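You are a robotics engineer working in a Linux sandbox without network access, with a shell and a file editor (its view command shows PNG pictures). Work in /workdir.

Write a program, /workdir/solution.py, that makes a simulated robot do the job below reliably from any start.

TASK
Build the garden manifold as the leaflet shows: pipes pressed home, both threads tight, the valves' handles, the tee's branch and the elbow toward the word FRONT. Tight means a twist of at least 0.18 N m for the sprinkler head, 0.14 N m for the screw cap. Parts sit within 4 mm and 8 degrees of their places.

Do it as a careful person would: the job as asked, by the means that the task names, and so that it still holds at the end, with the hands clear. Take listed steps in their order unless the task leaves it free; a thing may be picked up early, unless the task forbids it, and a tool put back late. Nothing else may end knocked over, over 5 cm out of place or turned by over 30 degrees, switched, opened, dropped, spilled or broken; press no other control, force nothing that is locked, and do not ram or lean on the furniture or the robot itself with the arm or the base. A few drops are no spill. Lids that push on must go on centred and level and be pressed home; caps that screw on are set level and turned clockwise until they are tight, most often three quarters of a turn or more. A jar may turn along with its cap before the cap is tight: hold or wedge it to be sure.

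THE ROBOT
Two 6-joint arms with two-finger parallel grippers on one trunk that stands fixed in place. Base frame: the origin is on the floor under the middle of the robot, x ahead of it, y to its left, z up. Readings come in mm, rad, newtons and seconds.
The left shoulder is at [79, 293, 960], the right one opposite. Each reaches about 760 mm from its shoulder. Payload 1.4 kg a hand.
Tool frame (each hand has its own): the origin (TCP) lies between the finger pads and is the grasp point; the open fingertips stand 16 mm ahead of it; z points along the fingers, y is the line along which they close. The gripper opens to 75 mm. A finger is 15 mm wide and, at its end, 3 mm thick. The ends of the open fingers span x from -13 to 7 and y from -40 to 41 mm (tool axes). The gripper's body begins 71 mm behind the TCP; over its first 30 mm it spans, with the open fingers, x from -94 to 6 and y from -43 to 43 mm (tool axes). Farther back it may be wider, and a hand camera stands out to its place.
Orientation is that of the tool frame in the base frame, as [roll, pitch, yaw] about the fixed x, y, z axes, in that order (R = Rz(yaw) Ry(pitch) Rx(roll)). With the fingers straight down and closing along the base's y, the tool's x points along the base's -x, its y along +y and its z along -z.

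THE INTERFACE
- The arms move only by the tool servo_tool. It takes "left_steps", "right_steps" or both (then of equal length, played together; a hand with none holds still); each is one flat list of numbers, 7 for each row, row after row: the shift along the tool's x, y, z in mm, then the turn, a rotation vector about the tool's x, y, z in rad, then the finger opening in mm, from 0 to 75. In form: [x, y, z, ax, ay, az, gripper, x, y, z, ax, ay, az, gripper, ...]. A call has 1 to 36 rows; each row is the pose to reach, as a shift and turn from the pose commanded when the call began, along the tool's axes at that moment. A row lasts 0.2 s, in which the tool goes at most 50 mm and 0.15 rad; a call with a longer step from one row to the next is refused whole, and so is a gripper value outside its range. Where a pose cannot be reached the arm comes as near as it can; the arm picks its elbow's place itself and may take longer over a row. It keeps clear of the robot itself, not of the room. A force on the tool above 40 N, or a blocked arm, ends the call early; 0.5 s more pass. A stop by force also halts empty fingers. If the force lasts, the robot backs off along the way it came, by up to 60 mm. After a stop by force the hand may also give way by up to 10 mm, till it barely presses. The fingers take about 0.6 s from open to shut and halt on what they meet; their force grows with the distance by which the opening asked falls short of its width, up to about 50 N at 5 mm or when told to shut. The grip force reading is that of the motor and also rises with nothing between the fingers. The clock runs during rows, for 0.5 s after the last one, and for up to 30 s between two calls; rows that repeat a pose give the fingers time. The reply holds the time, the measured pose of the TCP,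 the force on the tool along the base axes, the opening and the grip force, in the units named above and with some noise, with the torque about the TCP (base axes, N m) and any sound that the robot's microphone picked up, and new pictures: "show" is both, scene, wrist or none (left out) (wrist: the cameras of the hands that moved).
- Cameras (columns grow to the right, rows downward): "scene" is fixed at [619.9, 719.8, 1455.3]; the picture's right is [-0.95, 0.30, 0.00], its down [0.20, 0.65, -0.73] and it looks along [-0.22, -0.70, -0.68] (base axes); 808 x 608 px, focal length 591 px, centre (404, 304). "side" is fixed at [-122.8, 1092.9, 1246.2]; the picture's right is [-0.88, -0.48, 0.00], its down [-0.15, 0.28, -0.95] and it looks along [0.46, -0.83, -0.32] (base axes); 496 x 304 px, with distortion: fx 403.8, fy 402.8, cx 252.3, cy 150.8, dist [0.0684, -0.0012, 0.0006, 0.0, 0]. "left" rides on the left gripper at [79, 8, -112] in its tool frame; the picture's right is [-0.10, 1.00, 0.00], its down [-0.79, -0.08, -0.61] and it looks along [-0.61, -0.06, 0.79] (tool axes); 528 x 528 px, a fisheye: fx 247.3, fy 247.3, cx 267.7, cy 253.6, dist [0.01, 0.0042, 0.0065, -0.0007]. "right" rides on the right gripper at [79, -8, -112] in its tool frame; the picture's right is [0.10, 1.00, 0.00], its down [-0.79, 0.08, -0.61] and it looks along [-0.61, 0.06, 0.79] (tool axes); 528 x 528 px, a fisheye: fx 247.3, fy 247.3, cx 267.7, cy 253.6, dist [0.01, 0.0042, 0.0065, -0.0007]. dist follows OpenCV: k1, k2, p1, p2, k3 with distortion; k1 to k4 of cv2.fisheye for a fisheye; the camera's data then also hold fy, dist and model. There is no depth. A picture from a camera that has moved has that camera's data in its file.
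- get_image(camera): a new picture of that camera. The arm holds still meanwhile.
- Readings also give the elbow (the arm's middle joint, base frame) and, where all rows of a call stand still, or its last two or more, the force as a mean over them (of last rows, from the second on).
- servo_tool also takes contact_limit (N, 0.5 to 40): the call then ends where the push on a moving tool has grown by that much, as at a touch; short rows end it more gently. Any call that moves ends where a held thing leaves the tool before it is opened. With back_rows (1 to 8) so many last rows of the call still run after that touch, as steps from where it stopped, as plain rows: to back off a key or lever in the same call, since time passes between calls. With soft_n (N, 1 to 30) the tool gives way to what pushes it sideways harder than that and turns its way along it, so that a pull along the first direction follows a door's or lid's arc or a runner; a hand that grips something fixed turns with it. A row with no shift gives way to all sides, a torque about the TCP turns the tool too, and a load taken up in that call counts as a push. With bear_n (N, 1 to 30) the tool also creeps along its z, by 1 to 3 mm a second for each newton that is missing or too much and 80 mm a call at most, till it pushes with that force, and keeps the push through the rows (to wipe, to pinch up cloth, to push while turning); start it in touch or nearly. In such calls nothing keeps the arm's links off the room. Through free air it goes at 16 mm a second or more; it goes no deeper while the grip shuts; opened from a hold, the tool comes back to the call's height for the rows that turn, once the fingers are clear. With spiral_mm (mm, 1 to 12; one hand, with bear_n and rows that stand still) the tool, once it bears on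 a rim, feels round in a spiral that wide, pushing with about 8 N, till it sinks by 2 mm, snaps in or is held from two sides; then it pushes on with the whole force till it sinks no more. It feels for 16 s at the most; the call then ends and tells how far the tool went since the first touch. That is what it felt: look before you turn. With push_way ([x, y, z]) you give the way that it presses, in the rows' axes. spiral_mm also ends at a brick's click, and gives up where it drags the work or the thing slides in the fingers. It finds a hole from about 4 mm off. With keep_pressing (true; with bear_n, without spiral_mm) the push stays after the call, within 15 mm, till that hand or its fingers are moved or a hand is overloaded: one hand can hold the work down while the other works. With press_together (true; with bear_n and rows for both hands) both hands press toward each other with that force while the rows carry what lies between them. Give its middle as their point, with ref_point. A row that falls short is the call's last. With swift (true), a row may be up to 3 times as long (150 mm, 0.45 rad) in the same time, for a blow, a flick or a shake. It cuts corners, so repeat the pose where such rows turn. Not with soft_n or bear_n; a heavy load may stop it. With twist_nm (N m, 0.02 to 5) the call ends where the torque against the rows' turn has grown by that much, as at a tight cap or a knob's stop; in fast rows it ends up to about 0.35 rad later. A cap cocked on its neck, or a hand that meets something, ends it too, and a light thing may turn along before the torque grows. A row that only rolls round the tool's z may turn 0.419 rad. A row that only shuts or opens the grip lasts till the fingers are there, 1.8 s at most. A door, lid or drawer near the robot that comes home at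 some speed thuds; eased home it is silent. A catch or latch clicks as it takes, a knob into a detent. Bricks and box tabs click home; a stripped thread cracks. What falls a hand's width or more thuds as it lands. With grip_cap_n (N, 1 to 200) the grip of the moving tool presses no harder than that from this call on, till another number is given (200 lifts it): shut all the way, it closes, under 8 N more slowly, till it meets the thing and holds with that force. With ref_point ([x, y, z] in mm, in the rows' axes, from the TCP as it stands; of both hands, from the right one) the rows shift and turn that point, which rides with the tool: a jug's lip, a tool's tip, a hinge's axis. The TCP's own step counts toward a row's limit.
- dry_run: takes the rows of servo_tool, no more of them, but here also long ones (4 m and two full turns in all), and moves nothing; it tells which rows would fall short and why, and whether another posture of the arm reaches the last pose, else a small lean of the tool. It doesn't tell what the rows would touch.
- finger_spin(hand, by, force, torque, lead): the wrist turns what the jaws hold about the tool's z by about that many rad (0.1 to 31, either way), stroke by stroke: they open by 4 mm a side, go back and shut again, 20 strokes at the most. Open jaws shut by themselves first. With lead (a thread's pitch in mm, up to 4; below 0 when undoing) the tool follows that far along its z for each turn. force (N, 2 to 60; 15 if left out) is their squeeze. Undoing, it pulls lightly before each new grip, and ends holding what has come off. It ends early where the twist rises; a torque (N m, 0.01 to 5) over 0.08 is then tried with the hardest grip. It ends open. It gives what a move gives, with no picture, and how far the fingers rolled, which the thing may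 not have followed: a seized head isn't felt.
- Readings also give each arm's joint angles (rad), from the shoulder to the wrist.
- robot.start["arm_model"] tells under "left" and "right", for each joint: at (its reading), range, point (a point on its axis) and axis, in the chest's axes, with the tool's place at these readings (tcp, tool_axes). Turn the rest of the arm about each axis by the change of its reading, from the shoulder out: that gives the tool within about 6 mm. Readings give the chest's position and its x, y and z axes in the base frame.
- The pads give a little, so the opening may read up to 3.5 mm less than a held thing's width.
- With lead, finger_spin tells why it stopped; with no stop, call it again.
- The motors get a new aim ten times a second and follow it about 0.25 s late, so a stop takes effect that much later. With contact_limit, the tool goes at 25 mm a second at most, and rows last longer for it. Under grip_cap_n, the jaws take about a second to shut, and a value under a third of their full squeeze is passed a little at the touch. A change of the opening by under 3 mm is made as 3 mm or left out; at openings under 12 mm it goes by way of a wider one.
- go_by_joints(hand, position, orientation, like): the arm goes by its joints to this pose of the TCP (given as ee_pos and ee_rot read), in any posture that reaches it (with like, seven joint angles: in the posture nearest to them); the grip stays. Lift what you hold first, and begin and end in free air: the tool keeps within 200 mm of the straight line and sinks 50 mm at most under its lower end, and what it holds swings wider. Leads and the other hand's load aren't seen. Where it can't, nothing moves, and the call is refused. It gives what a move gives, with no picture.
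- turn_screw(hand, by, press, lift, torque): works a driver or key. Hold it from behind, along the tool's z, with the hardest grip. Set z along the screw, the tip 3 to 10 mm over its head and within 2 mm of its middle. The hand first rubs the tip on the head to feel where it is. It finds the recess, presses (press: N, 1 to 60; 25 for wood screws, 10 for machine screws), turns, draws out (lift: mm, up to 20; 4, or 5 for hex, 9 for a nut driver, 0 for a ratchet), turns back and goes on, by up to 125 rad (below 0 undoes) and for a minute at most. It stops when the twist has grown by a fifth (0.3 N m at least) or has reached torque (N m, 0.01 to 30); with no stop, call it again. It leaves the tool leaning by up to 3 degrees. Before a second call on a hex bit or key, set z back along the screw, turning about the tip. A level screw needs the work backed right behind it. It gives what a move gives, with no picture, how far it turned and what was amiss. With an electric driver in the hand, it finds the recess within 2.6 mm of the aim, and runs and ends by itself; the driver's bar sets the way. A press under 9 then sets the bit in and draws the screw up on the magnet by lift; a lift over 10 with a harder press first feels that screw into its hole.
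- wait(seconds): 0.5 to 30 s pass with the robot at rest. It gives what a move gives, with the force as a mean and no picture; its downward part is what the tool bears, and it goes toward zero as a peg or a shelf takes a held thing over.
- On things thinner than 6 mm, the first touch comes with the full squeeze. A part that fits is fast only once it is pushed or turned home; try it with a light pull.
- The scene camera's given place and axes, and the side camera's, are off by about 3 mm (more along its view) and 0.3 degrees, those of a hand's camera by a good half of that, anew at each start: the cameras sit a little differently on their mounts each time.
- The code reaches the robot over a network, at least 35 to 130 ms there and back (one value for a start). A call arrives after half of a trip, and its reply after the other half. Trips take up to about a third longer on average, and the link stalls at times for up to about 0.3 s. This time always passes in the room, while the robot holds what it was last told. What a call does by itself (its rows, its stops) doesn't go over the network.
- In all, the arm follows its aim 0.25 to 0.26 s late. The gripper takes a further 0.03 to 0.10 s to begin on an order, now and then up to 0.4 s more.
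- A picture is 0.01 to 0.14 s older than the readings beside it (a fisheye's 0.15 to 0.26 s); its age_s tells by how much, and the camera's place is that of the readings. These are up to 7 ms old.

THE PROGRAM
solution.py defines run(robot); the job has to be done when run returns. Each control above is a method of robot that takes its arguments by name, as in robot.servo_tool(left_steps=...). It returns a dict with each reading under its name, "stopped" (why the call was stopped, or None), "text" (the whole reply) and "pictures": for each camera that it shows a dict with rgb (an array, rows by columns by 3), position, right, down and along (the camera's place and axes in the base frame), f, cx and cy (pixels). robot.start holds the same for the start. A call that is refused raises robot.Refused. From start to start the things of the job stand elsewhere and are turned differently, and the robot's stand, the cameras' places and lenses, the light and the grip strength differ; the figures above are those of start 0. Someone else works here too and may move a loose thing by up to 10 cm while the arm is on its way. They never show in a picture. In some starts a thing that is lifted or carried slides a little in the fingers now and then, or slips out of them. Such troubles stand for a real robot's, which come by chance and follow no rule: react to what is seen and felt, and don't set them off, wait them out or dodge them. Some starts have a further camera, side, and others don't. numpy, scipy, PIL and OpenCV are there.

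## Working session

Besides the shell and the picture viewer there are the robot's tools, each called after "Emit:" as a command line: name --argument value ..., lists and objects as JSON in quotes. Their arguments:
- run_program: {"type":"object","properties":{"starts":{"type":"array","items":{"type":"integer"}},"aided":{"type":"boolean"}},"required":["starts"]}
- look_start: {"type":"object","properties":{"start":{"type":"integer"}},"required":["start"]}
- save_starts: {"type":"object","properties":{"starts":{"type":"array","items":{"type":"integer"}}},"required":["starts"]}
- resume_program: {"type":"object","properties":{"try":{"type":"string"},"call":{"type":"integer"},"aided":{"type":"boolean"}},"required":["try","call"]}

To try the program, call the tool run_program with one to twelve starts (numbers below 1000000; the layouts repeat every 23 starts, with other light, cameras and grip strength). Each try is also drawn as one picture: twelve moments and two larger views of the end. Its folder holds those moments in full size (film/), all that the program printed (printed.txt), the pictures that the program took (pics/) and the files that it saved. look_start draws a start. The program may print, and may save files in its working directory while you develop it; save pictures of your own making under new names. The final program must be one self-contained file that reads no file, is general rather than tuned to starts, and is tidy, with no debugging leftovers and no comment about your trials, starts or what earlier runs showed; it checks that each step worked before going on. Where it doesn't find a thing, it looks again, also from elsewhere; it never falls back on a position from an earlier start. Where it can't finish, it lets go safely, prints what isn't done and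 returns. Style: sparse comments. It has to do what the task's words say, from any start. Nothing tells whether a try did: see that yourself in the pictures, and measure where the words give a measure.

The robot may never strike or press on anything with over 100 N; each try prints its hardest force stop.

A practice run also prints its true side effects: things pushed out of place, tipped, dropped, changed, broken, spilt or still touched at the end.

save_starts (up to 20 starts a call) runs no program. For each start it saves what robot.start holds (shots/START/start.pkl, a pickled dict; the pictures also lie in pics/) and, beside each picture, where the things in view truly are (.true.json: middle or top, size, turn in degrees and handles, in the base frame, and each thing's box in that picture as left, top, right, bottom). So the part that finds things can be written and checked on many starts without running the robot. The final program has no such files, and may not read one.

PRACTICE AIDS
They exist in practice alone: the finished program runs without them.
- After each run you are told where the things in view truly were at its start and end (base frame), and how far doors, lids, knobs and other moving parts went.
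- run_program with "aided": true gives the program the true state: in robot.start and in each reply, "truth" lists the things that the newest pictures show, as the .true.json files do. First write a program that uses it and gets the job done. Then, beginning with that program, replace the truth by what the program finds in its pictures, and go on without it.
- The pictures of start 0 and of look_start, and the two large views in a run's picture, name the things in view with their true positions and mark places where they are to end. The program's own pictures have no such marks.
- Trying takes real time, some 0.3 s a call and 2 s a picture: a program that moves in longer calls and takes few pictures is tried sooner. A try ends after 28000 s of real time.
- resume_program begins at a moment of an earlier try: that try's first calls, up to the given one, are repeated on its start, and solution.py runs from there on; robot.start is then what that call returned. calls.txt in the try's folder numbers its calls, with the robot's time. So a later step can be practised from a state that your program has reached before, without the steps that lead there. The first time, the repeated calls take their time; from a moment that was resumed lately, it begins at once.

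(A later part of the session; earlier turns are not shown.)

```bash
cd /workdir; cat src/bb_parts.py src/j_grips.py; grep -n "def find_slab" -A32 src/k_find.py; grep -n "def sureness" -B1 -A16 src/*.py; grep -n "def missing" -A12 src/*.py
```

```text
# ---------------------------------------------------------------- the kit (z along a part, front at -y)

PIPE, FITTING, BORE = 10.8, 13.35, 11.3
FRONT = (0, -1, 0)
OUTLETS = (-170.0, -85.0, 0.0, 85.0, 170.0)
SOCKET_TOP, BOARD_TOP = 73.0, 8.5


def pipe(length, material):
    return lathe([(0, length, PIPE, PIPE, material)], bores=(9.1, 9.1))


def valve(handle):
    return (lathe([(0, 12.4, FITTING, FITTING, GREY), (12.4, 25.8, 19.7, 19.7, BLACK), (25.8, 52, 18.5, 18.5, GREY),
                   (52, 58, 18.5, FITTING, GREY), (58, 78, FITTING, FITTING, GREY)], bores=(BORE, BORE))
            + lathe([(15, 23.8, 9, 9, GREY), (23.8, 34.9, 10.3, 10.3, handle)], (0, 0, 42.3), FRONT)
            + box((-4, 4), (-34.8, -27.7), (15.5, 69.1), handle))


def elbow():
    solids = (lathe([(0, 26, FITTING, FITTING, GREY)], bores=(BORE, 0))
              + lathe([(14, 39.8, FITTING, FITTING, GREY)], (0, 0, 40), FRONT, (0, BORE)))
    for a in np.radians([15, 45, 75]):
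        solids += lathe([(-7, 7, 13.15, 13.15, GREY)], (0, 14 * np.cos(a) - 14, 26 + 14 * np.sin(a)),
                        (0, -np.sin(a), np.cos(a)))
    return solids


def header():
    tees = [(x - 38.7, x + 38.7, FITTING, FITTING, GREY) for x in OUTLETS]
    solids = box(*SLABS['header'][0], PLANK) + lathe(
        [(-229.1, -210.2, 13, 13, BRASS), (-210.2, 211, PIPE, PIPE, GREY)] + tees
        + [(211, 226, FITTING, FITTING, WHITE)], (0, 0, 33.3), (1, 0, 0))
    for x in OUTLETS[:4]:
        solids += lathe([(33.3, SOCKET_TOP, FITTING, FITTING, GREY)], (x, 0, 0), bores=(0, BORE))
    return (solids + hexagon((73, 81.3), 16.5, GREY, OUTLETS[4])
            + lathe([(33.3, 73, FITTING, FITTING, GREY), (81.3, 93.1, 9.8, 9.8, GREY)], (OUTLETS[4], 0, 0), UP, (0, 7)))


def board(name, pegs, radius, height):
    return sum([box(*slab, WOOD) for slab in SLABS[name]]
               + [lathe([(BOARD_TOP, BOARD_TOP + height, radius, radius, WOOD)], (x, y, 0)) for x, y in pegs], [])


SLABS = {'header': [((-230, 230), (-49.7, 49.7), (0, 17.3))],
         'fittings board': [((-110, 110), (-124.9, 124.9), (0, BOARD_TOP)),
                            ((-58.5, -50.5), (-107.7, -68.7), (BOARD_TOP, 16.6))],
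         'pipe board': [((-62.5, 62.5), (-125.6, 125.6), (0, BOARD_TOP))]}
FITTING_PEGS = [(x, 86.9) for x in (-54.5, 0.5, 55.5)] + [(x, 3.9) for x in (-82.5, -27.5, 27.5, 82.5)]
PIPE_PEGS = [(-32, 94), (32, 61), (-32, 31), (32, -2), (-32, -32), (32, -65), (-32, -95)]
SHAPES = {name: Shape(solids) for name, solids in {
    'header': header(),
    'fittings board': board('fittings board', FITTING_PEGS, 10, 12),
    'pipe board': board('pipe board', PIPE_PEGS, 8, 16),
    'long pipe': pipe(115, WHITE),
    'short pipe': pipe(80, GREY),
    'stub pipe': pipe(62, BLACK),
    'blue valve': valve(BLUE),
    'red valve': valve(RED),
    'tee': (lathe([(0, 10.1, 13.5, 13.5, BLACK), (10.1, 78, FITTING, FITTING, GREY)], bores=(BORE, BORE))
            + lathe([(0, 39.6, FITTING, FITTING, GREY)], (0, 0, 39.4), FRONT, (0, BORE))),
    'elbow': elbow(),
    'adaptor': (lathe([(0, 23.4, FITTING, FITTING, GREY), (32.7, 46.4, 9.7, 9.7, GREY)], bores=(BORE, 6.7))
                + hexagon((23.4, 32.7), 17.9, GREY)),
    'hose tail': lathe([(0, 27, FITTING, FITTING, ORANGE), (27, 30.6, FITTING, 7.1, ORANGE),
                        (30.6, 55, 7.1, 7.1, ORANGE)], bores=(BORE, 5)),
    'sprinkler head': lathe([(0, 17.3, 15.9, 15.9, GREEN), (17.3, 22.3, 15.9, 9, GREEN), (22.3, 30.3, 9, 9, GREEN),
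                             (30.3, 41.5, 6, 6, ORANGE), (41.5, 42, 11, 11, ORANGE), (42, 45, 11, 1, ORANGE)],
                            bores=(10, 0)),
    'screw cap': lathe([(0, 17.6, 15.6, 15.6, YELLOW), (17.6, 19, 15.6, 13, YELLOW)], bores=(10, 0)),
    'stop end': lathe([(0, 25.6, FITTING, FITTING, WHITE), (25.6, 29.5, FITTING, 1, WHITE)], bores=(BORE, 0)),
    'washer': lathe([(0, 3, 15.5, 15.5, BLACK)], bores=(10.5, 10.5), inside=UNKNOWN),
}.items()}
# a finger, with its inner face at y = 0: the tapering end and the wide root, and the outline that its own camera sees
FINGER = [[(6.4, 0, 14.7), (-5.6, 0, 15.3), (5.2, 2.2, 16.1), (-5, 2.2, 16), (-52, 0, -34), (-52, 16, -36),
           (6, 25, -54), (-52, 25, -54)] + [(x, y, -66) for x in (-52, 6) for y in (0, 25)],
          [(-52, 0, -34), (-52, 16, -36), (-94, 0, -52), (-94, 25, -54), (-52, 25, -54)]
          + [(x, y, -66) for x in (-94, -52) for y in (0, 25)]]
FINGER_SEEN = [[(6.4, 0, 14.7), (-5.6, 0, 15.3), (-23.4, 0, -6.9), (-44.7, 0, -46.7), (15, 0, -68),
                (5.2, 2.2, 16.1), (3.5, 25.2, -49.9), (15.1, 17, -65.7), (-46.5, 8.7, -50)]]


@lru_cache(None)
def gripper(gap, own=False):
    fingers = [block(np.add(piece, [0, gap / 2, 0]) * [1, side, 1], ROBOT)
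               for piece in (FINGER_SEEN if own else FINGER) for side in (-1, 1)]
    body = box((-95, -8), (-50, 50), (-200, -62), ROBOT) if own else box((-95, 6), (-45, 45), (-100, -66), ROBOT)
    return Shape(sum(fingers, body + lathe([(-200, -100, 33, 33, ROBOT)], (-44, 0, 0))))


# ---------------------------------------------------------------- ways to hold and to rest each part

ROUND, PLAY = 24, 16.0
EVERY_SPIN = tuple(range(0, 360, 15))
STRAYS = pose(np.array([(x, 0, z) for x in (-2.0, 2.0) for z in (-2.0, 2.5)]))


def zone(height, width, cost=0.0, spins=(0,), depths=(0, 7), x=0.0, y=0.0):
    return pose([x, y, height]), width, cost, spins, [(0, 0, depth) for depth in depths]


def pipe_zones(*heights):
    return [zone(height, 2 * PIPE, 0.004 * height, depths=(0, 7.5)) for height in heights]


VALVE_ZONES = [zone(70.5, 2 * FITTING, 0.1, EVERY_SPIN, (3, 7)), zone(42, 37, 0.2, (90, 270), (5,)),
               zone(42, 37, 0.5, (60, 75, 105, 120, 240, 255, 285, 300), (5,))]
# each part's number of turns that look alike, and where the pads may take it
HOLDS = {
    'long pipe': (ROUND, pipe_zones(50, 68, 85, 100)),
    'short pipe': (ROUND, pipe_zones(44, 54, 66)),
    'stub pipe': (ROUND, pipe_zones(42, 50)),
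    'blue valve': (1, VALVE_ZONES),
    'red valve': (1, VALVE_ZONES),
    'tee': (1, [zone(42, 2 * FITTING, 0, (90, 270), (0,)), zone(66, 2 * FITTING, 0.15, EVERY_SPIN, (3,)),
                zone(66, 2 * FITTING, 0.4, (0, 180), (8,)), zone(12, 2 * FITTING, 0.6, (0, 180), (8,))]),
    'elbow': (1, [zone(24, 2 * FITTING, 0, (90, 270)), zone(13, 2 * FITTING, 0.3, (0, 180), (4, 7)),
                  zone(28, 53.2, 0.6, (0, 180), (0, 4), y=-13.2)]),
    'adaptor': (6, [zone(28, 31, 0, (90,)), zone(11, 2 * FITTING, 0.5, (0, 15, 30, 45), (7,)),
                    zone(41, 19.4, 0.8, (0, 15, 30, 45), (10,))]),
    'hose tail': (ROUND, [zone(16, 2 * FITTING), zone(43, 14.2, 0.8, depths=(10,))]),
    'sprinkler head': (ROUND, [zone(10, 31.8, depths=(6, 9)), zone(14, 31.8, 0.3, depths=(6, 9))]),
    'screw cap': (ROUND, [zone(10, 31.2, depths=(6, 9)), zone(5, 31.2, 0.8, depths=(9,))]),
    'stop end': (ROUND, [zone(15, 2 * FITTING, depths=(2, 7)), zone(8, 2 * FITTING, 0.8, depths=(7,))]),
    'washer': (ROUND, []),
    'header': (1, [zone(62, 2 * FITTING, 0, EVERY_SPIN[::2], (4,), x=OUTLETS[0])]),
}


REVERSIBLE = ('long pipe', 'short pipe', 'stub pipe', 'washer')
# how a part may come to lie (lean, and turn about its axis): steady ways, in which it may be set down, and others
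STANDING, LYING, UPSIDE_DOWN = (0, 0), (90, 0), (180, 0)
VALVE_RESTS = [STANDING, (93, 15), (93, 165)], [UPSIDE_DOWN, (90, -90)]
RESTS = {
    'long pipe': ([STANDING, LYING], []),
    'short pipe': ([STANDING, LYING], []),
    'stub pipe': ([STANDING, LYING], []),
    'blue valve': VALVE_RESTS,
    'red valve': VALVE_RESTS,
    'tee': ([STANDING, LYING, (90, 180)], [UPSIDE_DOWN]),
    'elbow': ([LYING, (90, 180)], [STANDING, (15, 90)]),
    'adaptor': ([STANDING, (85, 0)], [(112, 0), UPSIDE_DOWN]),
    'hose tail': ([STANDING, LYING], [(104, 0), UPSIDE_DOWN]),
    'sprinkler head': ([STANDING, (101, 0)], [(25, 0), (163, 0)]),
    'screw cap': ([STANDING, LYING], [(28, 0), (152, 0), UPSIDE_DOWN]),
    'stop end': ([STANDING, LYING], [(25, 0), UPSIDE_DOWN]),
    'washer': ([STANDING], []),
}


def resting(name, ways):
    """The part's poses on a level top at height 0, with its middle over the origin."""
    shape, poses = SHAPES[name], []
    for lean, spin in ways:
        T = turn(1, lean * DEG) @ turn(2, spin * DEG)
        poses.append(shifted(T, -np.r_[apply(T, shape.centre)[:2], apply(T, shape.points)[:, 2].min()]))
    return np.array(poses)


def wall_grips():
    """One finger goes into the washer's hole, down to its underside; taken across, the washer would squash."""
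    tilts = np.arange(0, 61, 7.5) * DEG
    tips = pose(np.outer(np.interp(tilts, (0, 0.5, 0.8), (0.4, 4.5, 6.4)), (1, 0, 0)) + 15 * UP)
    grips = np.vstack([leaning(spin, tilts) @ inverse(tips) for spin in (0, np.pi)])
    return shifted(grips, [0, 12.3, 0] - apply(grips, FINGER[0][:4])[..., 2:].min(1) * UP)


class Kind:
    """All grips that suit a part, as tool poses in its frame."""

    def __init__(self, name):
        self.shape, (order, zones) = SHAPES[name], HOLDS[name]
        self.round, self.alike = order == ROUND, turn(2, np.arange(order) * 2 * np.pi / order)
        if name in REVERSIBLE:
            self.alike = np.vstack([self.alike, self.alike @ pose(2 * self.shape.centre[2] * UP) @ turn(1, np.pi)])
        self.skin = balls(self.shape.skin(7))
        itself, tilts = [Body(name, self.shape, np.eye(4))], np.arange(-150, 151, 7.5) * DEG
        grips = list(wall_grips()) if name == 'washer' else []
        widths, costs = [4.3] * len(grips), [0.0] * len(grips)
        for frame, width, cost, spins, touches in zones:
            for spin, touch in product(spins, touches):
                G = frame @ leaning(spin * DEG, tilts) @ inverse(pose(touch))
                shut = clearance(carried(G, hand_balls(width + 3)), itself, -np.inf)
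                wide = clearance(carried(G @ pose([0, 0, -12]), hand_balls(width + PLAY)), itself, -np.inf)
                palm = clearance(carried(G, np.array(PALM + CAMERA)), itself, -np.inf)
                # a finger that is a little off must not shut on a wider stretch of the part
                astray = clearance(carried(G[:, None] @ STRAYS, finger_balls(width)), itself, -np.inf).min(1)
                good = (shut > 1) & (wide > 2) & (palm > 5)
                grips += list(G[good])
                widths += [width] * good.sum()
                costs += list(cost + 0.02 * touch[2] - 0.4 * np.clip(astray[good] + 0.3, -2.5, 0))
        self.grips, self.widths, self.costs = np.array(grips), np.array(widths), np.array(costs)

    def squared(self, T):
        """T with a round part turned about its axis so that its y axis lies level."""
        across = np.cross(UP, T[:3, 2])
        if not self.round or norm(across) < 0.15:
            return T
        return pose(T[:3, 3], np.column_stack([np.cross(unit(across), T[:3, 2]), unit(across), T[:3, 2]]))


kind_of = lru_cache(None)(Kind)
326:def find_slab(name, view, area, height, tilt, last=()):
327-    """Finds a board or the header by its colour against the table; it may seem off by this height and tilt."""
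328-    (_, x), (_, y), (_, z) = SLABS[name][0]
329-    grid = np.stack(np.meshgrid(np.arange(-x - 21, x + 24, 6), np.arange(-y - 21, y + 24, 6), z / 2), -1).reshape(-1, 3)
330-    beyond = (np.abs(grid[:, :2]) - [x, y]).max(1)
331-    random = np.random.default_rng(0)
332-    chosen = random.permutation(np.flatnonzero(beyond > -24))[:500]
333-    grid, signs = grid[chosen], -np.sign(beyond[chosen])
334-    own = view.palette.suits(view.rgb, PLANK if name == 'header' else WOOD)
335-    mask = cv2.GaussianBlur(own ** 0.3 - view.palette.suits(view.rgb, TABLE) ** 0.3, (0, 0), 1.5)
336-    steps, results = np.array([15, 15, height, tilt * DEG, tilt * DEG, 10 * DEG]), []
337-    for yaw in (-150, -90, -30):
338-        tries = np.c_[random.uniform(*area, (2000, 2)), np.zeros((2000, 3)), random.normal(yaw, 25, 2000) * DEG]
339-        for k in range(18):
340-            poses = pose(tries[:, :3] + TABLE_Z * UP) @ turn(0, tries[:, 3]) @ turn(1, tries[:, 4]) @ turn(2, tries[:, 5])
341-            pixels = (view.project(apply(poses[j:j + 100], grid)) for j in range(0, len(poses), 100))
342-            scores = np.concatenate([(sample(mask, p) * view.inside(p)) @ signs for p in pixels]) / len(signs)
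343-            scores -= 0.002 * norm(tries[:, 2:5] / steps[2:5]) ** 2
344-            best = np.argsort(-scores)[:20]
345-            tries = np.repeat(tries[best], 15, 0) + random.normal(size=(300, 6)) * steps * 0.86 ** k
346-        results.append((scores[best[0]], poses[best[0]]))
347-    score, T = max(results, key=lambda result: result[0])
348-    T = T @ turn(2, np.pi * (T[0, 1] < 0))
349-    poses = [T @ turn(2, angle) @ pose([x, 0, 0]) for angle in (0, np.pi) for x in (0, -10, 10)] if name == 'header' else [T]
350-    bodies = [Body(name, SHAPES[name], T) for T in [*poses, *last]]
351-    for body in bodies:
352-        refine(body, [view], [], spread((5, 5, min(height, 5)), (min(tilt, 1.5), min(tilt, 1.5), 2)))
353-        body.sureness = score
354-    return max(bodies, key=lambda body: evidence(body, [view], [])[0])
src/k_find.py-224-
src/k_find.py:225:def sureness(body, views, known):
src/k_find.py-226-    total, length = evidence(body, views, [other for other in known if other is not body])
src/k_find.py-227-    return total / (length + 40)
src/k_find.py-228-
src/k_find.py-229-
src/k_find.py-230-def missing(body, views, known):
src/k_find.py-231-    """Whether the pictures plainly show that the body is not there."""
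src/k_find.py-232-    total, length = evidence(body, views, [other for other in known if other is not body])
src/k_find.py-233-    return total < 0.05 * length - 8
src/k_find.py-234-
src/k_find.py-235-
src/k_find.py-236-def apart(body, other):
src/k_find.py-237-    """The greatest distance between the same points of two poses of one thing."""
src/k_find.py-238-    return norm(apply(body.T - other.T, body.shape.points)).max()
src/k_find.py-239-
src/k_find.py-240-
src/k_find.py-241-def overlap(body, other):
--
src/p_hands.py-10-
src/p_hands.py:11:    def sureness(self, body, *views):
src/p_hands.py-12-        return sureness(body, views, self.world.bodies)
src/p_hands.py-13-
src/p_hands.py-14-    def move(self, arm, *poses, **options):
src/p_hands.py-15-        if not arm.go(*poses, **options) or arm.strained():
src/p_hands.py-16-            raise Trouble('the %s hand has met something' % arm.hand)
src/p_hands.py-17-
src/p_hands.py-18-    def close_in(self, arm, aim, tolerance):
src/p_hands.py-19-        """Goes to a pose that is worked out anew after each look."""
src/p_hands.py-20-        for attempt in range(3):
src/p_hands.py-21-            if norm(offset(arm.T, aim())[:3]) > tolerance + 0.3 * attempt:
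src/p_hands.py-22-                self.move(arm, aim(), pace=12, look=True)
src/p_hands.py-23-
src/p_hands.py-24-    def in_hand(self, arm, part, covariance):
src/p_hands.py-25-        """A covariance about the TCP as one of the held part."""
src/p_hands.py-26-        A = about(-apply(inverse(arm.T), part.T[:3, 3]))
src/p_hands.py-27-        return A @ covariance @ A.T
src/k_find.py:230:def missing(body, views, known):
src/k_find.py-231-    """Whether the pictures plainly show that the body is not there."""
src/k_find.py-232-    total, length = evidence(body, views, [other for other in known if other is not body])
src/k_find.py-233-    return total < 0.05 * length - 8
src/k_find.py-234-
src/k_find.py-235-
src/k_find.py-236-def apart(body, other):
src/k_find.py-237-    """The greatest distance between the same points of two poses of one thing."""
src/k_find.py-238-    return norm(apply(body.T - other.T, body.shape.points)).max()
src/k_find.py-239-
src/k_find.py-240-
src/k_find.py-241-def overlap(body, other):
src/k_find.py-242-    """Share of the body that lies within the other; pegs, on which parts stand, don't count."""
```

```bash
cd /workdir; cat src/g_world.py; cat t32.py; cat trace.py | head -80; ls runs | tail -30
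```

```text
# ---------------------------------------------------------------- what is known of the room and the arms

BORNE_OUT = 0.17


class World:
    """A Kalman filter over the arms' errors and the poses of all things."""

    def __init__(self):
        self.x, self.P = np.zeros(0), np.zeros((0, 0))
        self.arms, self.bodies = {}, []

    def extend(self, mean, covariance):
        slots = len(self.x) + np.arange(len(mean))
        self.x, self.P = np.r_[self.x, mean], block_diag(self.P, covariance)
        return slots

    def put(self, body, T, covariance, holder=None):
        """Starts the body's estimate anew at T; it and the covariance are kept in the frame of any holder."""
        if body.slots is None:
            body.slots = self.extend(np.zeros(6), covariance)
        if body not in self.bodies:
            self.bodies.append(body)
        self.x[body.slots] = self.P[body.slots] = self.P[:, body.slots] = 0
        self.P[np.ix_(body.slots, body.slots)] = covariance
        body.holder, body.anchor, body.T = holder, inverse(holder.T) @ T if holder else T, T

    def doubt(self, body, covariance):
        self.P[np.ix_(body.slots, body.slots)] += covariance

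    def forget(self, body):
        if body in self.bodies:
            self.bodies.remove(body)
        body.holder = None

    def measure(self, body, T, frame, covariance):
        """Takes in that the body is at T, as judged from a frame with this sensitivity."""
        S = np.linalg.solve(about(body.T[:3, 3]), self.sensitivity(body) - frame)
        gain = self.P @ S.T @ np.linalg.inv(S @ self.P @ S.T + covariance)
        self.x, self.P = self.x + gain @ offset(T, body.T), self.P - gain @ S @ self.P
        self.refresh()

    def refresh(self):
        for arm in self.arms.values():
            arm.T = arm.true_pose(arm.q, arm.lash)
        for body in sorted(self.bodies, key=Body.storey):
            T = nudged(body.anchor, self.x[body.slots])
            body.T = body.holder.T @ T if body.holder else T

    def sensitivity(self, body):
        """The body's twist for each change of the state."""
        if isinstance(body.holder, Body):
            S = self.sensitivity(body.holder)
        else:
            S = body.holder.sensitivity() if body.holder else np.zeros((6, len(self.x)))
        if body.slots is not None:
            S[:, body.slots] = about(body.T[:3, 3]) @ (both_axes(body.holder.T) if body.holder else np.eye(6))
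        return S

    def observe(self, arm, view):
        """Fits the state to a picture; returns each body's support in it."""
        view.T, view.hands = arm.camera(), [other.hand_body(other is arm) for other in self.arms.values()]
        prior, wanted = self.x, [body for body in self.bodies if view.may_show(body)]
        fits = [self.fit(arm, view, wanted, prior, prior, 6.0)]
        if fits[0][0] < BORNE_OUT:
            fits += [self.fit(arm, view, wanted, prior, start, 3.0) for start in self.leaps(arm, view, wanted, prior)]
        share, x, covariance, support = max(fits, key=lambda fit: fit[0] + 0.07 * (fit is fits[0]))
        self.P = covariance if share > BORNE_OUT / 2 else (covariance + 3 * self.P) / 4
        self.assume(x, arm, view)
        return support

    def assume(self, x, arm, view):
        self.x = x
        self.refresh()
        view.T = arm.camera()
        for hand, other in zip(view.hands, self.arms.values()):
            hand.T = other.T

    def leaps(self, arm, view, wanted, prior):
        """States far from the prior that bring much of the outline onto edges."""
        self.assume(prior, arm, view)
        outline = Outline(view, wanted, self.bodies + view.hands)
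        if outline.length.sum() < 120:
            return []
        variances, axes = np.linalg.eigh(self.P)
        root, rows = axes * np.sqrt(np.maximum(variances, 0)), twist_rows(view, outline)[1]
        relative = np.array([self.sensitivity(body) - arm.sensitivity(camera=True) for body in self.bodies]) @ root
        moves, sizes, modes = np.linalg.svd((rows[:, None] @ relative[outline.owner])[:, 0], full_matrices=False)
        tries = np.random.default_rng(0).normal(0, 2.2, (4000, 4))
        edges = cv2.blur(cv2.dilate(np.float32(Matches(view, outline, 24).strength), np.ones((1, 7))), (7, 1))
        steps = np.int32(np.clip(2 * moves[:, :4] * sizes[:4] @ tries.T + edges.shape[1] / 2, 0, edges.shape[1] - 1))
        scores = outline.length @ np.take_along_axis(edges, steps, 1) - 0.5 * dot(tries, tries)
        return prior + tries[np.argsort(-scores)[:4]] @ modes[:4] @ root.T

    def fit(self, arm, view, wanted, prior, start, widest):
        """The share of the outlines that is borne out, the state, its covariance and each body's support."""
        self.assume(start, arm, view)
        among = self.bodies + view.hands
        wanted = wanted + [hand for hand in view.hands if hand.holder is arm and arm.gap > 60]
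        for stage, floor in enumerate((2.0, 1.3, 0.9)):
            outline = Outline(view, wanted, among) if stage != 1 else outline
            outline.keep((outline.inner != ROBOT) | (outline.pixels[:, 1] < 305))
            seen = [(body, outline.owner == among.index(body)) for body in wanted]
            relative = [self.sensitivity(body) - arm.sensitivity(camera=True) for body in wanted]
            rows, sigma = twist_rows(view, outline)[1], np.zeros(len(outline.owner))
            for (body, own_points), S in zip(seen, relative):
                sigma[own_points] = dot(rows[own_points] @ (S @ self.P @ S.T), rows[own_points])
            sigma = np.clip(np.sqrt(sigma) * 0.6 ** stage, floor, max(widest / 2 ** stage, 1.5))
            matches = Matches(view, outline, np.ceil(2 * sigma.max(initial=1.5)))
            for _ in range(3):
                pixels, rows = twist_rows(view, outline)
                way, trust = matches.residuals(pixels, sigma)
                weights = trust * outline.length / 3 / np.maximum(sigma, 1) ** 2
                H, g = np.zeros_like(self.P), np.zeros_like(self.x)
                for (body, own_points), S in zip(seen, relative):
                    J, A = rows[own_points], about(body.centre)
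                    information = J.T @ (J * weights[own_points, None])
                    blunt = np.linalg.inv(np.eye(6) + information @ A @ model_error(body, view) @ A.T)
                    H += S.T @ blunt @ information @ S
                    g += S.T @ blunt @ J.T @ (weights * way)[own_points]
                gain = np.linalg.solve(np.eye(len(g)) + self.P @ H, self.P)
                self.assume(prior + gain @ (g + H @ (self.x - prior)), arm, view)
        support = {body: matches.support(body) for body in wanted if body in self.bodies}
        shares, lengths = np.array([(BORNE_OUT, 20), *support.values()]).T
        return shares @ lengths / lengths.sum(), self.x, (gain + gain.T) / 2, support


def model_error(body, view):
    """A picture tells a thing's distance only by its width, which blur, glare and a squeeze falsify."""
    depth = np.r_[body.centre - view.eye, 0, 0, 0] * (0.8 if body.name == 'washer' else 0.25) / body.shape.half[:2].min()
    return spread(0.15, 0.25) + np.outer(depth, depth)
from pv import *
from t8 import describe
def load(r,n):
    c=restore('%s/%s.pkl'%(folder(r),n if n=='end' else 's%s'%n)); return c
if __name__=='__main__':
    c=load(*sys.argv[1:3]); g=c.open_goals()[0]; print(g.name,g.seat()[:3,3].round(),c.table.round())
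    for p in c.parts:
        if p.name==g.name and p in c.world.bodies and not isinstance(p.holder,Body):
            grips,kind=Grips(p),kind_of(p.name); end=Station(c,grips,shifted(g.seat(),g.drop*UP)@SPINS,g.depth-g.drop+20,1.0); a=end.best.copy(); end.checked()
            print(p.centre.round(),p.T[:3,2].round(2),'end',np.isfinite(a).sum(1),np.isfinite(end.best).sum(1),end.best.min(1))
            for k in np.flatnonzero(np.isfinite(a).any(0))[::3]: T=grips.tools[k]; print('   ',T[:3,3].round(),'tilt %.0f'%np.degrees(np.arccos(-T[2,2])),'up' if T[2,0]>0 else 'dn',a[:,k].round(1),end.best[:,k].round(1))
            t=time.time(); cost,route=plan(c,p,g); print(cost,describe(c,route),time.time()-t)
import sys
NAMES={'manifold header':'header','threaded adaptor':'adaptor','rubber washer':'washer','blue-handled stop valve':'blue valve','red-handled stop valve':'red valve','banded tee':'tee','spout elbow':'elbow'}
TR={'goal':None,'job':None,'tape':None,'part':None,'depth':0}
def _f(v,n=1): return '('+' '.join('%.*f'%(n,x) for x in v)+')'
def _truth(name,near=None):
    T=[t for t in TR['tape'].last.get('truth') or [] if NAMES.get(t['name'],t['name'])==name]
    if not T: return ''
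    t=min(T,key=lambda t:norm(np.array(t['centre'])-near))
    return ' T%s t%s y%s'%(_f(np.array(t['centre'])-near),t['tilt'],t['yaw'])
def _wrap(cls,name,show=None):
    f=getattr(cls,name)
    def g(self,*a,**k):
        print('%s>%s #%d t=%.0f'%(' '*TR['depth'],name,TR['tape'].n,TR['tape'].last['clock']),show(self,*a,**k) if show else ''); TR['depth']+=1
        try: return f(self,*a,**k)
        except Trouble as e:
            if not hasattr(e,'told'): print('!!TROUBLE',name,TR['tape'].n,e); e.told=1
            raise
        finally: TR['depth']-=1
    setattr(cls,name,g)
def _ti(self,*a): Exception.__init__(self,*a); print('  (raised: %s)'%a[0]) if not isinstance(self,NoWay) else None
Trouble.__init__=_ti
def _set(key,v): TR[key]=v; return ''
def _how(c,part,st,side,k,g):
    T=st.poses[k]@st.grips.tools[g]; TR['part']=part
    return '%s %s at%s axis%s tilt%d reach%d grip%s cost%.1f play%d'%(part.name,'LR'[side],_f(st.poses[k][:3,3],0),_f(st.poses[k][:3,2]),np.degrees(np.arccos(-T[2,2])),norm(T[:2,3]-shoulder(c.arms[side].hand)[:2]),_f(st.grips.tools[g][:3,3],0),st.cost[side,k,g],st.play[side,k,g])
_wrap(Job,'install',lambda s,g:_set('goal',g)+_set('job',s)+'== '+g.name)
_wrap(Job,'grab',_how); _wrap(Job,'set_down',_how)
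for _n in ('find_boards','find_header','enter','hook_on','press_home','screw_tight','seat_washer','regain','recover','seek','leave','regrip','withdraw','inspect','put_away','draw_header','shove'):
    if hasattr(Job,_n): _wrap(Job,_n)
def _sw(c,goal,st,worth,sweep):
    TR['part']=goal.part
    return 'worth %.1f steps %d '%(worth,sweep[3])+_how(c,goal.part,st,*sweep[:3]) if sweep else ''
_wrap(Job,'tighten',_sw)
_wrap(Job,'reach_for',lambda s,arm,part,grip,o:(_set('part',part)+'hold %s tilt%d'%(arm.hand,np.degrees(np.arccos(-(part.T@grip)[2,2]))) if part.name=='adaptor' and part.holder else ''))
_ff=Job.find_fitted
def _ff2(self,goal,views):
    r=_ff(self,goal,views); p=goal.part; t,l=evidence(p,views,[b for b in self.world.bodies if b is not p]); print('   fitted',p.name,r,'sure %d'%(100*t/(l+40)),'miss',_f(goal.miss(p)),'askew %.1f'%np.degrees(goal.askew(p)),_truth(p.name,p.centre),'|',_truth('header',self.header.centre)); return r
Job.find_fitted=_ff2
_search=Job.search
def _s(self,parts,area):
    t=time.process_time(); print('>search',TR['tape'].n,[p.name for p in parts],np.array(area).round().tolist()); r=_search(self,parts,area)
    print('  searched %.0fs'%(time.process_time()-t),TR['tape'].n,'missing',[p.name for p in r],'; '.join('%s%s%s'%(p.name[:5],_f(p.centre,0),'' if p.T[2,2]>.99 else _f(p.T[:3,2])) for p in parts if p not in r)); return r
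Job.search=_s
_find=find
def find(*a):
    r=_find(*a); print('   find',' '.join('%s%s%d'%(b.name[:5],_f(b.centre[:2],0),100*b.sureness) for b in r)); return r
_lk=Job.likeliest
def _lk2(self,arm,part,e,views):
    s,b=_lk(self,arm,part,e,views); now=_sure(self,part,*views)
    if s>now and apart(b,part)>3: print('   likeliest %.2f vs %.2f (%d) apart %.0f'%(s,now,len(views),apart(b,part)),_truth(part.name,part.centre),'->',_truth(part.name,b.centre))
    return s,b
Job.likeliest=_lk2
_sure=Job.sureness
def _su(self,b,*v):
    r=_sure(self,b,*v); print('      sure %s %d (%d)'%(b.name,100*r,len(v))); return r
_sb=Job.stand_by
def _sb2(self,arm,part,*b):
    t=time.process_time(); _sb(self,arm,part,*b); o=self.other(arm)
    print('   standby %.1fs'%(time.process_time()-t),'dist %.0f angle %.0f'%(norm(o.camera()[:3,3]-part.centre),np.degrees(angle_between(o.camera()[:3,3]-part.centre,arm.camera()[:3,3]-part.centre))) if self.watcher else 'NONE')
Job.stand_by=_sb2
_go=Arm.go
def _go2(self,*p,**k): TR['aim']=p[-1]; return _go(self,*p,**k)
Arm.go=_go2
Job.sureness=_su
_send=Arm.send
def _sd(self,commands,passed=(),opening=None,look=False,**o):
    r=_send(self,commands,passed,opening,look,**o); tape=TR['tape']; fr=sys._getframe(1); names=[]
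    while fr and len(names)<2:
        if fr.f_code.co_name not in ('follow','go','move','hold','g','_sd','look','send'): names.append(fr.f_code.co_name+(str(fr.f_locals['force']) if fr.f_code.co_name=='pulse' else ''))
        fr=fr.f_back
    s='    %d%s %s g%.1f F%s Tz%.2f'%(tape.n,self.hand[0],'<'.join(names),self.gap,_f(self.force,0),self.torque[2]); p,g=TR['part'],TR['goal']
    if p is not None and g and p in self.world.bodies:
        m=g.miss(p)
        if norm(m)<60: s+=' miss'+_f(m)+' lean%.1f'%np.degrees(angle_between(p.T[:3,2],UP))+(' askew%.1f'%np.degrees(g.askew(p)) if HOLDS[p.name][0]==1 else '')
        if isinstance(p.holder,Arm) and look: s+=' hand'+_f(apply(inverse(p.holder.T),p.centre))
        if look: s+=' s%d'%(100*self.support.get(p,(0,0))[0])+_truth(p.name,p.centre)
        if look and norm(m)<60: s+=' |%d'%(100*self.support.get(g.parent,(0,0))[0])+_truth('header',g.header.centre)
    if TR.get('aim') is not None and names[0] in ('let_go','tighten'): s+=' land'+_f((self.T-TR['aim'])[:3,3],0)
    TR['aim']=None
    if tape.log[tape.n][2].get('heard'): s+=' HEARD %s'%tape.last['heard']
035_start201
035_start203
035_start205
036_start192
036_start197
037_start207
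037_start208
037_start210
037_start211
037_start212
037_start214
037_start215
037_start219
037_start220
037_start223
037_start226
037_start228
038_start210
039_start232
039_start236
039_start239
039_start240
039_start241
039_start244
039_start245
039_start246
039_start247
039_start248
039_start250
039_start252
```

```bash
cd /workdir; grep -n "== stop end" runs/039_start239/out.txt; awk '/== stop end/{f=1} f' runs/039_start239/out.txt | grep -v "^      sure" | cut -c1-170 | head -90
```

```text
1050:>install #836 t=1884 == stop end
>install #836 t=1884 == stop end
 >grab #836 t=1884 stop end R at(314 -286 736) axis(0.8 -0.6 -0.1) tilt19 reach268 grip(-7 0 17) cost0.4 play16
  >reach_for #836 t=1884 
    837l travel<park g74.9 F(-1 -1 -1) Tz0.00
    838r travel<reach_for g41.9 F(0 1 1) Tz0.00 s40 T(-0.4 3.5 -0.8) t90 y-124.0
    839r _go2<reach_for g41.9 F(-0 -0 -0) Tz-0.01 s43 T(-0.5 3.5 -0.8) t90 y-124.0
    840r _go2<close_in g41.9 F(1 -1 0) Tz0.00 s48 T(-0.5 3.5 -0.8) t90 y-124.0
    841r pinch<grasp g25.9 F(-0 -0 2) Tz0.01
    842r pinch<grasp g25.9 F(1 -0 2) Tz-0.01
    843r _go2<take g25.9 F(-1 0 -2) Tz0.01
    844r watch<take g25.9 F(0 1 -0) Tz0.01 hand(0.2 0.3 6.9) s44 T(-1.8 3.3 -1.5) t90 y-124.0
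   likeliest 0.27 vs 0.26 (1) apart 18  T(-1.8 3.3 -1.5) t90 y-124.0 ->  T(-6.3 5.6 10.5) t90 y-124.0
 >enter #844 t=1908 
    845r travel<enter g25.9 F(-1 -1 -1) Tz0.00 miss(-2.1 -0.5 16.3) lean2.4 hand(0.4 0.3 6.9) s45 T(-5.2 0.9 -3.0) t179 y-40.0 |67 T(0.7 1.3 1.1) t0 y-93.0
    846l travel<stand_by g74.9 F(-3 1 -0) Tz0.03 miss(-2.1 -0.5 16.3) lean2.4
   standby 0.4s dist 208 angle 118
    847r watch<review g25.9 F(-1 -0 -1) Tz0.03 miss(-1.8 -0.0 16.4) lean2.9 hand(0.5 0.2 6.9) s44 T(-5.1 0.5 -3.3) t179 y-40.0 |63 T(0.5 1.4 1.1) t0 y-93.0
    848l second_look<watch g74.9 F(-2 -1 -0) Tz0.01 miss(-2.5 -0.4 16.3) lean1.9 hand(0.9 0.3 6.0) s46 T(-4.0 0.8 -3.2) t179 y-40.0 |57 T(0.5 1.3 1.1) t0 y-93.0
    849r _go2<enter g25.9 F(0 -0 0) Tz0.00 miss(0.7 1.3 9.2) lean1.3 hand(1.0 0.2 6.1) s33 T(-4.1 1.2 -3.1) t178 y-40.0 |67 T(0.6 1.3 1.1) t0 y-93.0
    850l second_look<enter g74.9 F(-1 -0 -0) Tz0.02 miss(0.5 1.2 9.2) lean1.0 hand(1.1 0.2 5.9) s62 T(-3.8 1.3 -3.1) t178 y-40.0 |57 T(0.6 1.3 1.1) t0 y-93.0
    851r _go2<enter g25.9 F(-0 -1 1) Tz-0.04 miss(0.2 1.3 3.8) lean0.9
    852r _go2<enter g25.9 F(-0 0 1) Tz-0.02 miss(-1.3 -0.2 4.2) lean1.0
    853r _go2<enter g25.9 F(0 -0 0) Tz0.00 miss(0.4 0.4 5.1) lean1.1
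    854r touch<enter g25.9 F(0 -1 1) Tz-0.01 miss(3.9 1.1 3.5) lean0.6
    855r touch<enter g25.9 F(-0 0 4) Tz-0.03 miss(3.1 1.6 2.7) lean0.5
    856r _go2<enter g25.9 F(-1 0 1) Tz-0.01 miss(0.9 -0.2 5.0) lean0.8
    857r _go2<enter g25.9 F(-0 0 0) Tz0.00 miss(1.0 -0.6 4.3) lean0.9
    858r _go2<enter g25.9 F(0 0 1) Tz-0.03 miss(-0.6 -1.3 4.7) lean1.0
    859r touch<enter g25.9 F(-0 -0 1) Tz-0.01 miss(2.6 0.3 4.4) lean0.7
    860r _go2<enter g25.9 F(0 -0 -2) Tz0.01 miss(-1.0 -1.6 10.7) lean0.8
    861r watch<review g25.9 F(-1 -0 -1) Tz0.02 miss(1.4 0.3 11.9) lean8.4 hand(4.5 0.3 7.3) s47 T(-4.6 1.6 1.3) t178 y-40.0 |65 T(0.9 1.3 1.1) t0 y-93.0
    862l second_look<watch g74.9 F(-1 1 -0) Tz0.02 miss(0.5 -0.2 12.1) lean8.5 hand(4.7 0.2 6.6) s45 T(-3.8 1.9 1.1) t178 y-40.0 |54 T(0.8 1.1 1.1) t0 y-93.0
    863r _go2<enter g25.9 F(-1 1 -0) Tz0.02 miss(0.1 -2.9 6.5) lean1.3 hand(4.7 0.2 6.5) s42 T(-3.4 1.3 0.7) t172 y-41.0 |82 T(0.7 1.0 1.1) t0 y-93.0
    864l second_look<enter g74.9 F(-2 1 -1) Tz0.04 miss(-0.2 -3.1 6.6) lean1.2 hand(4.7 0.1 6.3) s39 T(-3.2 1.5 0.5) t172 y-41.0 |56 T(0.7 1.1 1.1) t0 y-93.0
    865r _go2<enter g25.9 F(0 0 -0) Tz-0.01 miss(0.3 -0.4 3.9) lean0.8
    866r touch<enter g25.9 F(0 0 2) Tz0.01 miss(3.5 0.2 0.7) lean0.4
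    867r touch<enter g25.9 F(0 -0 5) Tz-0.02 miss(3.3 0.6 -0.1) lean0.4
    868r _go2<enter g25.9 F(-0 -0 1) Tz0.01 miss(0.0 0.5 5.9) lean1.0
    869r touch<enter g25.9 F(-1 0 3) Tz-0.01 miss(2.4 1.6 0.3) lean0.7
    870r touch<enter g25.9 F(1 1 5) Tz-0.01 miss(2.3 1.3 -0.7) lean0.7
    871r _go2<enter g25.9 F(-0 0 1) Tz-0.02 miss(-1.2 0.8 3.1) lean1.2
    872r _go2<enter g25.9 F(-0 -0 1) Tz-0.02 miss(-0.6 0.4 4.8) lean1.1
    873r touch<enter g25.9 F(0 0 1) Tz0.00 miss(2.1 0.8 0.6) lean0.5
    874r touch<enter g25.9 F(0 1 4) Tz0.00 miss(1.5 0.8 -0.5) lean0.6
    875r _go2<enter g25.9 F(-0 -1 -1) Tz-0.01 miss(-0.9 -0.8 11.6) lean0.8
    876r watch<review g25.9 F(-0 -0 -1) Tz0.04 miss(-1.0 -0.5 12.4) lean0.8 hand(4.3 -0.0 6.1) s21 T(-3.4 2.4 0.8) t173 y-41.0 |66 T(0.5 1.3 1.1) t0 y-93.0
    877l second_look<watch g74.9 F(-0 1 -0) Tz0.05 miss(-1.4 -0.8 12.6) lean1.0 hand(4.3 -0.0 5.9) s49 T(-3.3 2.1 0.6) t173 y-41.0 |57 T(0.4 0.7 1.2) t0 y-93.0
   likeliest 0.24 vs 0.21 (2) apart 10  T(-3.3 2.1 0.6) t173 y-41.0 ->  T(-3.5 2.0 9.7) t173 y-41.0
    878r _go2<enter g25.9 F(-0 0 -1) Tz0.00 miss(0.2 1.2 12.6) lean0.8 hand(4.4 -0.0 5.9) s18 T(-2.8 2.2 0.6) t173 y-40.0 |68 T(0.4 0.7 1.2) t0 y-93.0
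    879l second_look<enter g74.9 F(-1 -0 0) Tz0.02 miss(0.1 1.1 12.6) lean1.0 hand(4.4 -0.0 5.9) s52 T(-2.8 2.1 0.6) t173 y-40.0 |57 T(0.4 0.6 1.2) t0 y-93.0
    880r _go2<enter g25.9 F(0 -0 1) Tz-0.04 miss(-1.4 0.1 1.9) lean1.4
    881r _go2<enter g25.9 F(-1 1 -0) Tz0.01 miss(-0.2 -0.2 2.3) lean1.4
    882r touch<enter g25.9 F(0 -1 1) Tz0.01 miss(1.8 0.2 0.8) lean0.6
    883r touch<enter g25.9 F(1 0 5) Tz-0.02 miss(1.5 1.0 0.2) lean0.6
    884r _go2<enter g25.9 F(-0 0 1) Tz0.02 miss(-0.1 -1.0 3.7) lean1.0
    885r _go2<enter g25.9 F(1 1 1) Tz0.00 miss(-0.7 -1.4 3.8) lean1.1
    886r _go2<enter g25.9 F(-0 0 1) Tz0.02 miss(0.6 -0.1 3.7) lean0.7
    887r touch<enter g25.9 F(-0 1 1) Tz-0.01 miss(2.7 1.2 1.1) lean0.5
    888r touch<enter g25.9 F(1 -1 5) Tz0.01 miss(2.5 0.8 -0.0) lean0.5
    889r _go2<enter g25.9 F(0 -1 1) Tz0.05 miss(0.2 0.4 5.8) lean0.9
    890r _go2<enter g25.9 F(1 0 0) Tz-0.02 miss(-2.4 -0.1 4.6) lean1.1
    891r _go2<enter g25.9 F(1 1 2) Tz-0.03 miss(-0.5 -0.2 4.5) lean1.0
    892r touch<enter g25.9 F(-0 -0 2) Tz0.01 miss(2.1 -0.1 0.7) lean0.5
    893r touch<enter g25.9 F(0 0 4) Tz-0.01 miss(1.6 0.5 -0.3) lean0.6
    894r _go2<enter g25.9 F(-0 -0 -1) Tz-0.02 miss(-0.9 -0.7 11.5) lean1.0
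    895r watch<review g25.9 F(0 0 -2) Tz0.00 miss(-1.3 -0.2 14.8) lean2.5 hand(1.6 -0.0 4.3) s26 T(-3.4 2.4 -2.6) t174 y-40.0 |82 T(0.6 0.7 1.2) t0 y-93.0
    896l second_look<watch g74.9 F(-0 0 0) Tz0.02 miss(-1.1 -0.2 14.7) lean3.2 hand(1.5 0.0 4.7) s39 T(-4.0 2.0 -2.5) t174 y-40.0 |57 T(0.4 0.5 1.2) t0 y-93.0
   likeliest 0.22 vs 0.14 (2) apart 13  T(-4.0 2.0 -2.5) t174 y-40.0 ->  T(-3.9 2.2 8.5) t174 y-40.0
    897r watch<review g25.9 F(-0 1 -1) Tz-0.02 miss(1.4 1.6 4.2) lean8.1 hand(11.5 -0.1 9.5) s45 T(-3.2 2.0 8.1) t174 y-40.0 |80 T(0.5 0.6 1.2) t0 y-93.0
    898l second_look<watch g74.9 F(0 1 -0) Tz0.02 miss(0.9 1.4 4.0) lean6.7 hand(11.8 -0.1 9.5) s32 T(-3.2 2.1 8.3) t174 y-40.0 |49 T(0.4 0.6 1.2) t0 y-93.0
    899r _go2<enter g25.9 F(0 -1 -0) Tz-0.02 miss(-0.9 -2.1 6.6) lean0.7 hand(11.9 -0.0 9.6) s25 T(-2.6 2.4 8.7) t166 y-41.0 |56 T(0.3 0.5 1.2) t0 y-93.0
    900l second_look<enter g74.9 F(-1 -1 -0) Tz0.02 miss(-1.3 -2.3 6.2) lean2.0 hand(12.2 -0.0 9.6) s25 T(-2.5 2.4 9.1) t166 y-41.0 |56 T(0.4 0.6 1.2) t0 y-93.0
    901r _go2<enter g25.9 F(1 1 0) Tz0.02 miss(0.5 0.6 5.9) lean0.9
    902r _go2<enter g25.9 F(-0 -0 0) Tz0.02 miss(-1.7 -0.6 4.9) lean0.9
    903r _go2<enter g25.9 F(-0 -0 0) Tz-0.02 miss(-1.8 -0.0 3.5) lean1.2
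    904r touch<enter g25.9 F(0 0 1) Tz-0.01 miss(-1.0 -0.6 -4.3) lean1.2
 >press_home #904 t=2022 
    905r touch<sink g25.9 F(-3 -2 6) Tz0.03 miss(6.1 2.3 -8.0) lean1.7
    906r review_guided<sink g25.9 F(-4 -1 4) Tz0.02 miss(0.8 0.0 -8.0) lean2.2 hand(13.8 0.1 7.4) s21 T(0.3 2.4 10.3) t170 y-41.0 |77 T(0.4 -0.1 1.2) t0 y-93.0
    907l second_look<review_guided g74.9 F(-1 1 -1) Tz0.00 miss(1.2 0.2 -8.1) lean2.5 hand(13.5 0.1 7.8) s13 T(-0.4 2.6 10.3) t170 y-41.0 |2 T(0.3 0.5 1.2) t0 y-93.0
    908r pulse12<press g25.9 F(-2 -2 4) Tz0.01 miss(-0.1 0.0 -8.8) lean2.5
    909r pulse16<press g25.9 F(-4 -2 4) Tz0.02 miss(0.2 0.1 -8.7) lean2.3
  >leave #909 t=2033 
    910r touch<relax g25.9 F(-0 -1 3) Tz0.05 miss(0.7 -0.8 -8.0) lean2.2
    911r let_go<leave g41.9 F(1 0 1) Tz0.02 miss(-0.6 0.0 -8.0) lean1.5 HEARD thud
    912r _go2<let_go g41.9 F(0 0 0) Tz-0.01 miss(-0.7 0.4 -8.3) lean1.2 s29 T(-277.5 254.6 -967.5) t0 y-31.0 |79 T(0.5 0.5 1.2) t0 y-92.0 HEARD thud, thud, thud, thud
    913l second_look<leave g74.9 F(-1 1 1) Tz0.04 miss(-0.7 0.4 -8.3) lean1.1 s0 T(-277.1 254.5 -967.4) t0 y-31.0 |40 T(0.7 0.1 1.2) t0 y-92.0
   fitted stop end True sure 2 miss (-0.5 0.1 -9.3) askew 0.0  T(-277.4 254.8 -966.4) t0 y-31.0 |  T(0.7 0.1 1.2) t0 y-92.0
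  >regrip #913 t=2038 
   >grab #913 t=2038 stop end R at(499 -123 967) axis(0.0 -0.0 1.0) tilt21 reach473 grip(-1 0 17) cost0.5 play16
```

```bash
cd /workdir; grep -n "TROUBLE\|raised" runs/039_start252/out.txt | head; ls runs/039_start252 | head -40 | tr '\n' ' '; grep -n "class Body" -A22 src/b_shapes.py
```

```text
309:!!TROUBLE enter 257 out of reach of the left arm
357:  (raised: the short pipe is not where it was)
358:!!TROUBLE reach_for 290 the short pipe is not where it was
379:  (raised: the fingers missed the short pipe)
380:!!TROUBLE grab 304 the fingers missed the short pipe
496:  (raised: the adaptor is not where it was)
497:!!TROUBLE reach_for 383 the adaptor is not where it was
688:  (raised: the adaptor does not go into its place)
689:!!TROUBLE enter 540 the adaptor does not go into its place
931:  (raised: the fingers missed the washer)
calls.txt end.pkl film film.png hash.pkl out.txt pics printed.txt s1000.pkl s1016.pkl s1024.pkl s1034.pkl s1053.pkl s1078.pkl s1102.pkl s1126.pkl s185.pkl s194.pkl s204.pkl s214.pkl s224.pkl s23.pkl s264.pkl s277.pkl s288.pkl s294.pkl s308.pkl s31.pkl s316.pkl s325.pkl s342.pkl s352.pkl s362.pkl s371.pkl s381.pkl s385.pkl s391.pkl s40.pkl s401.pkl s562.pkl 
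```

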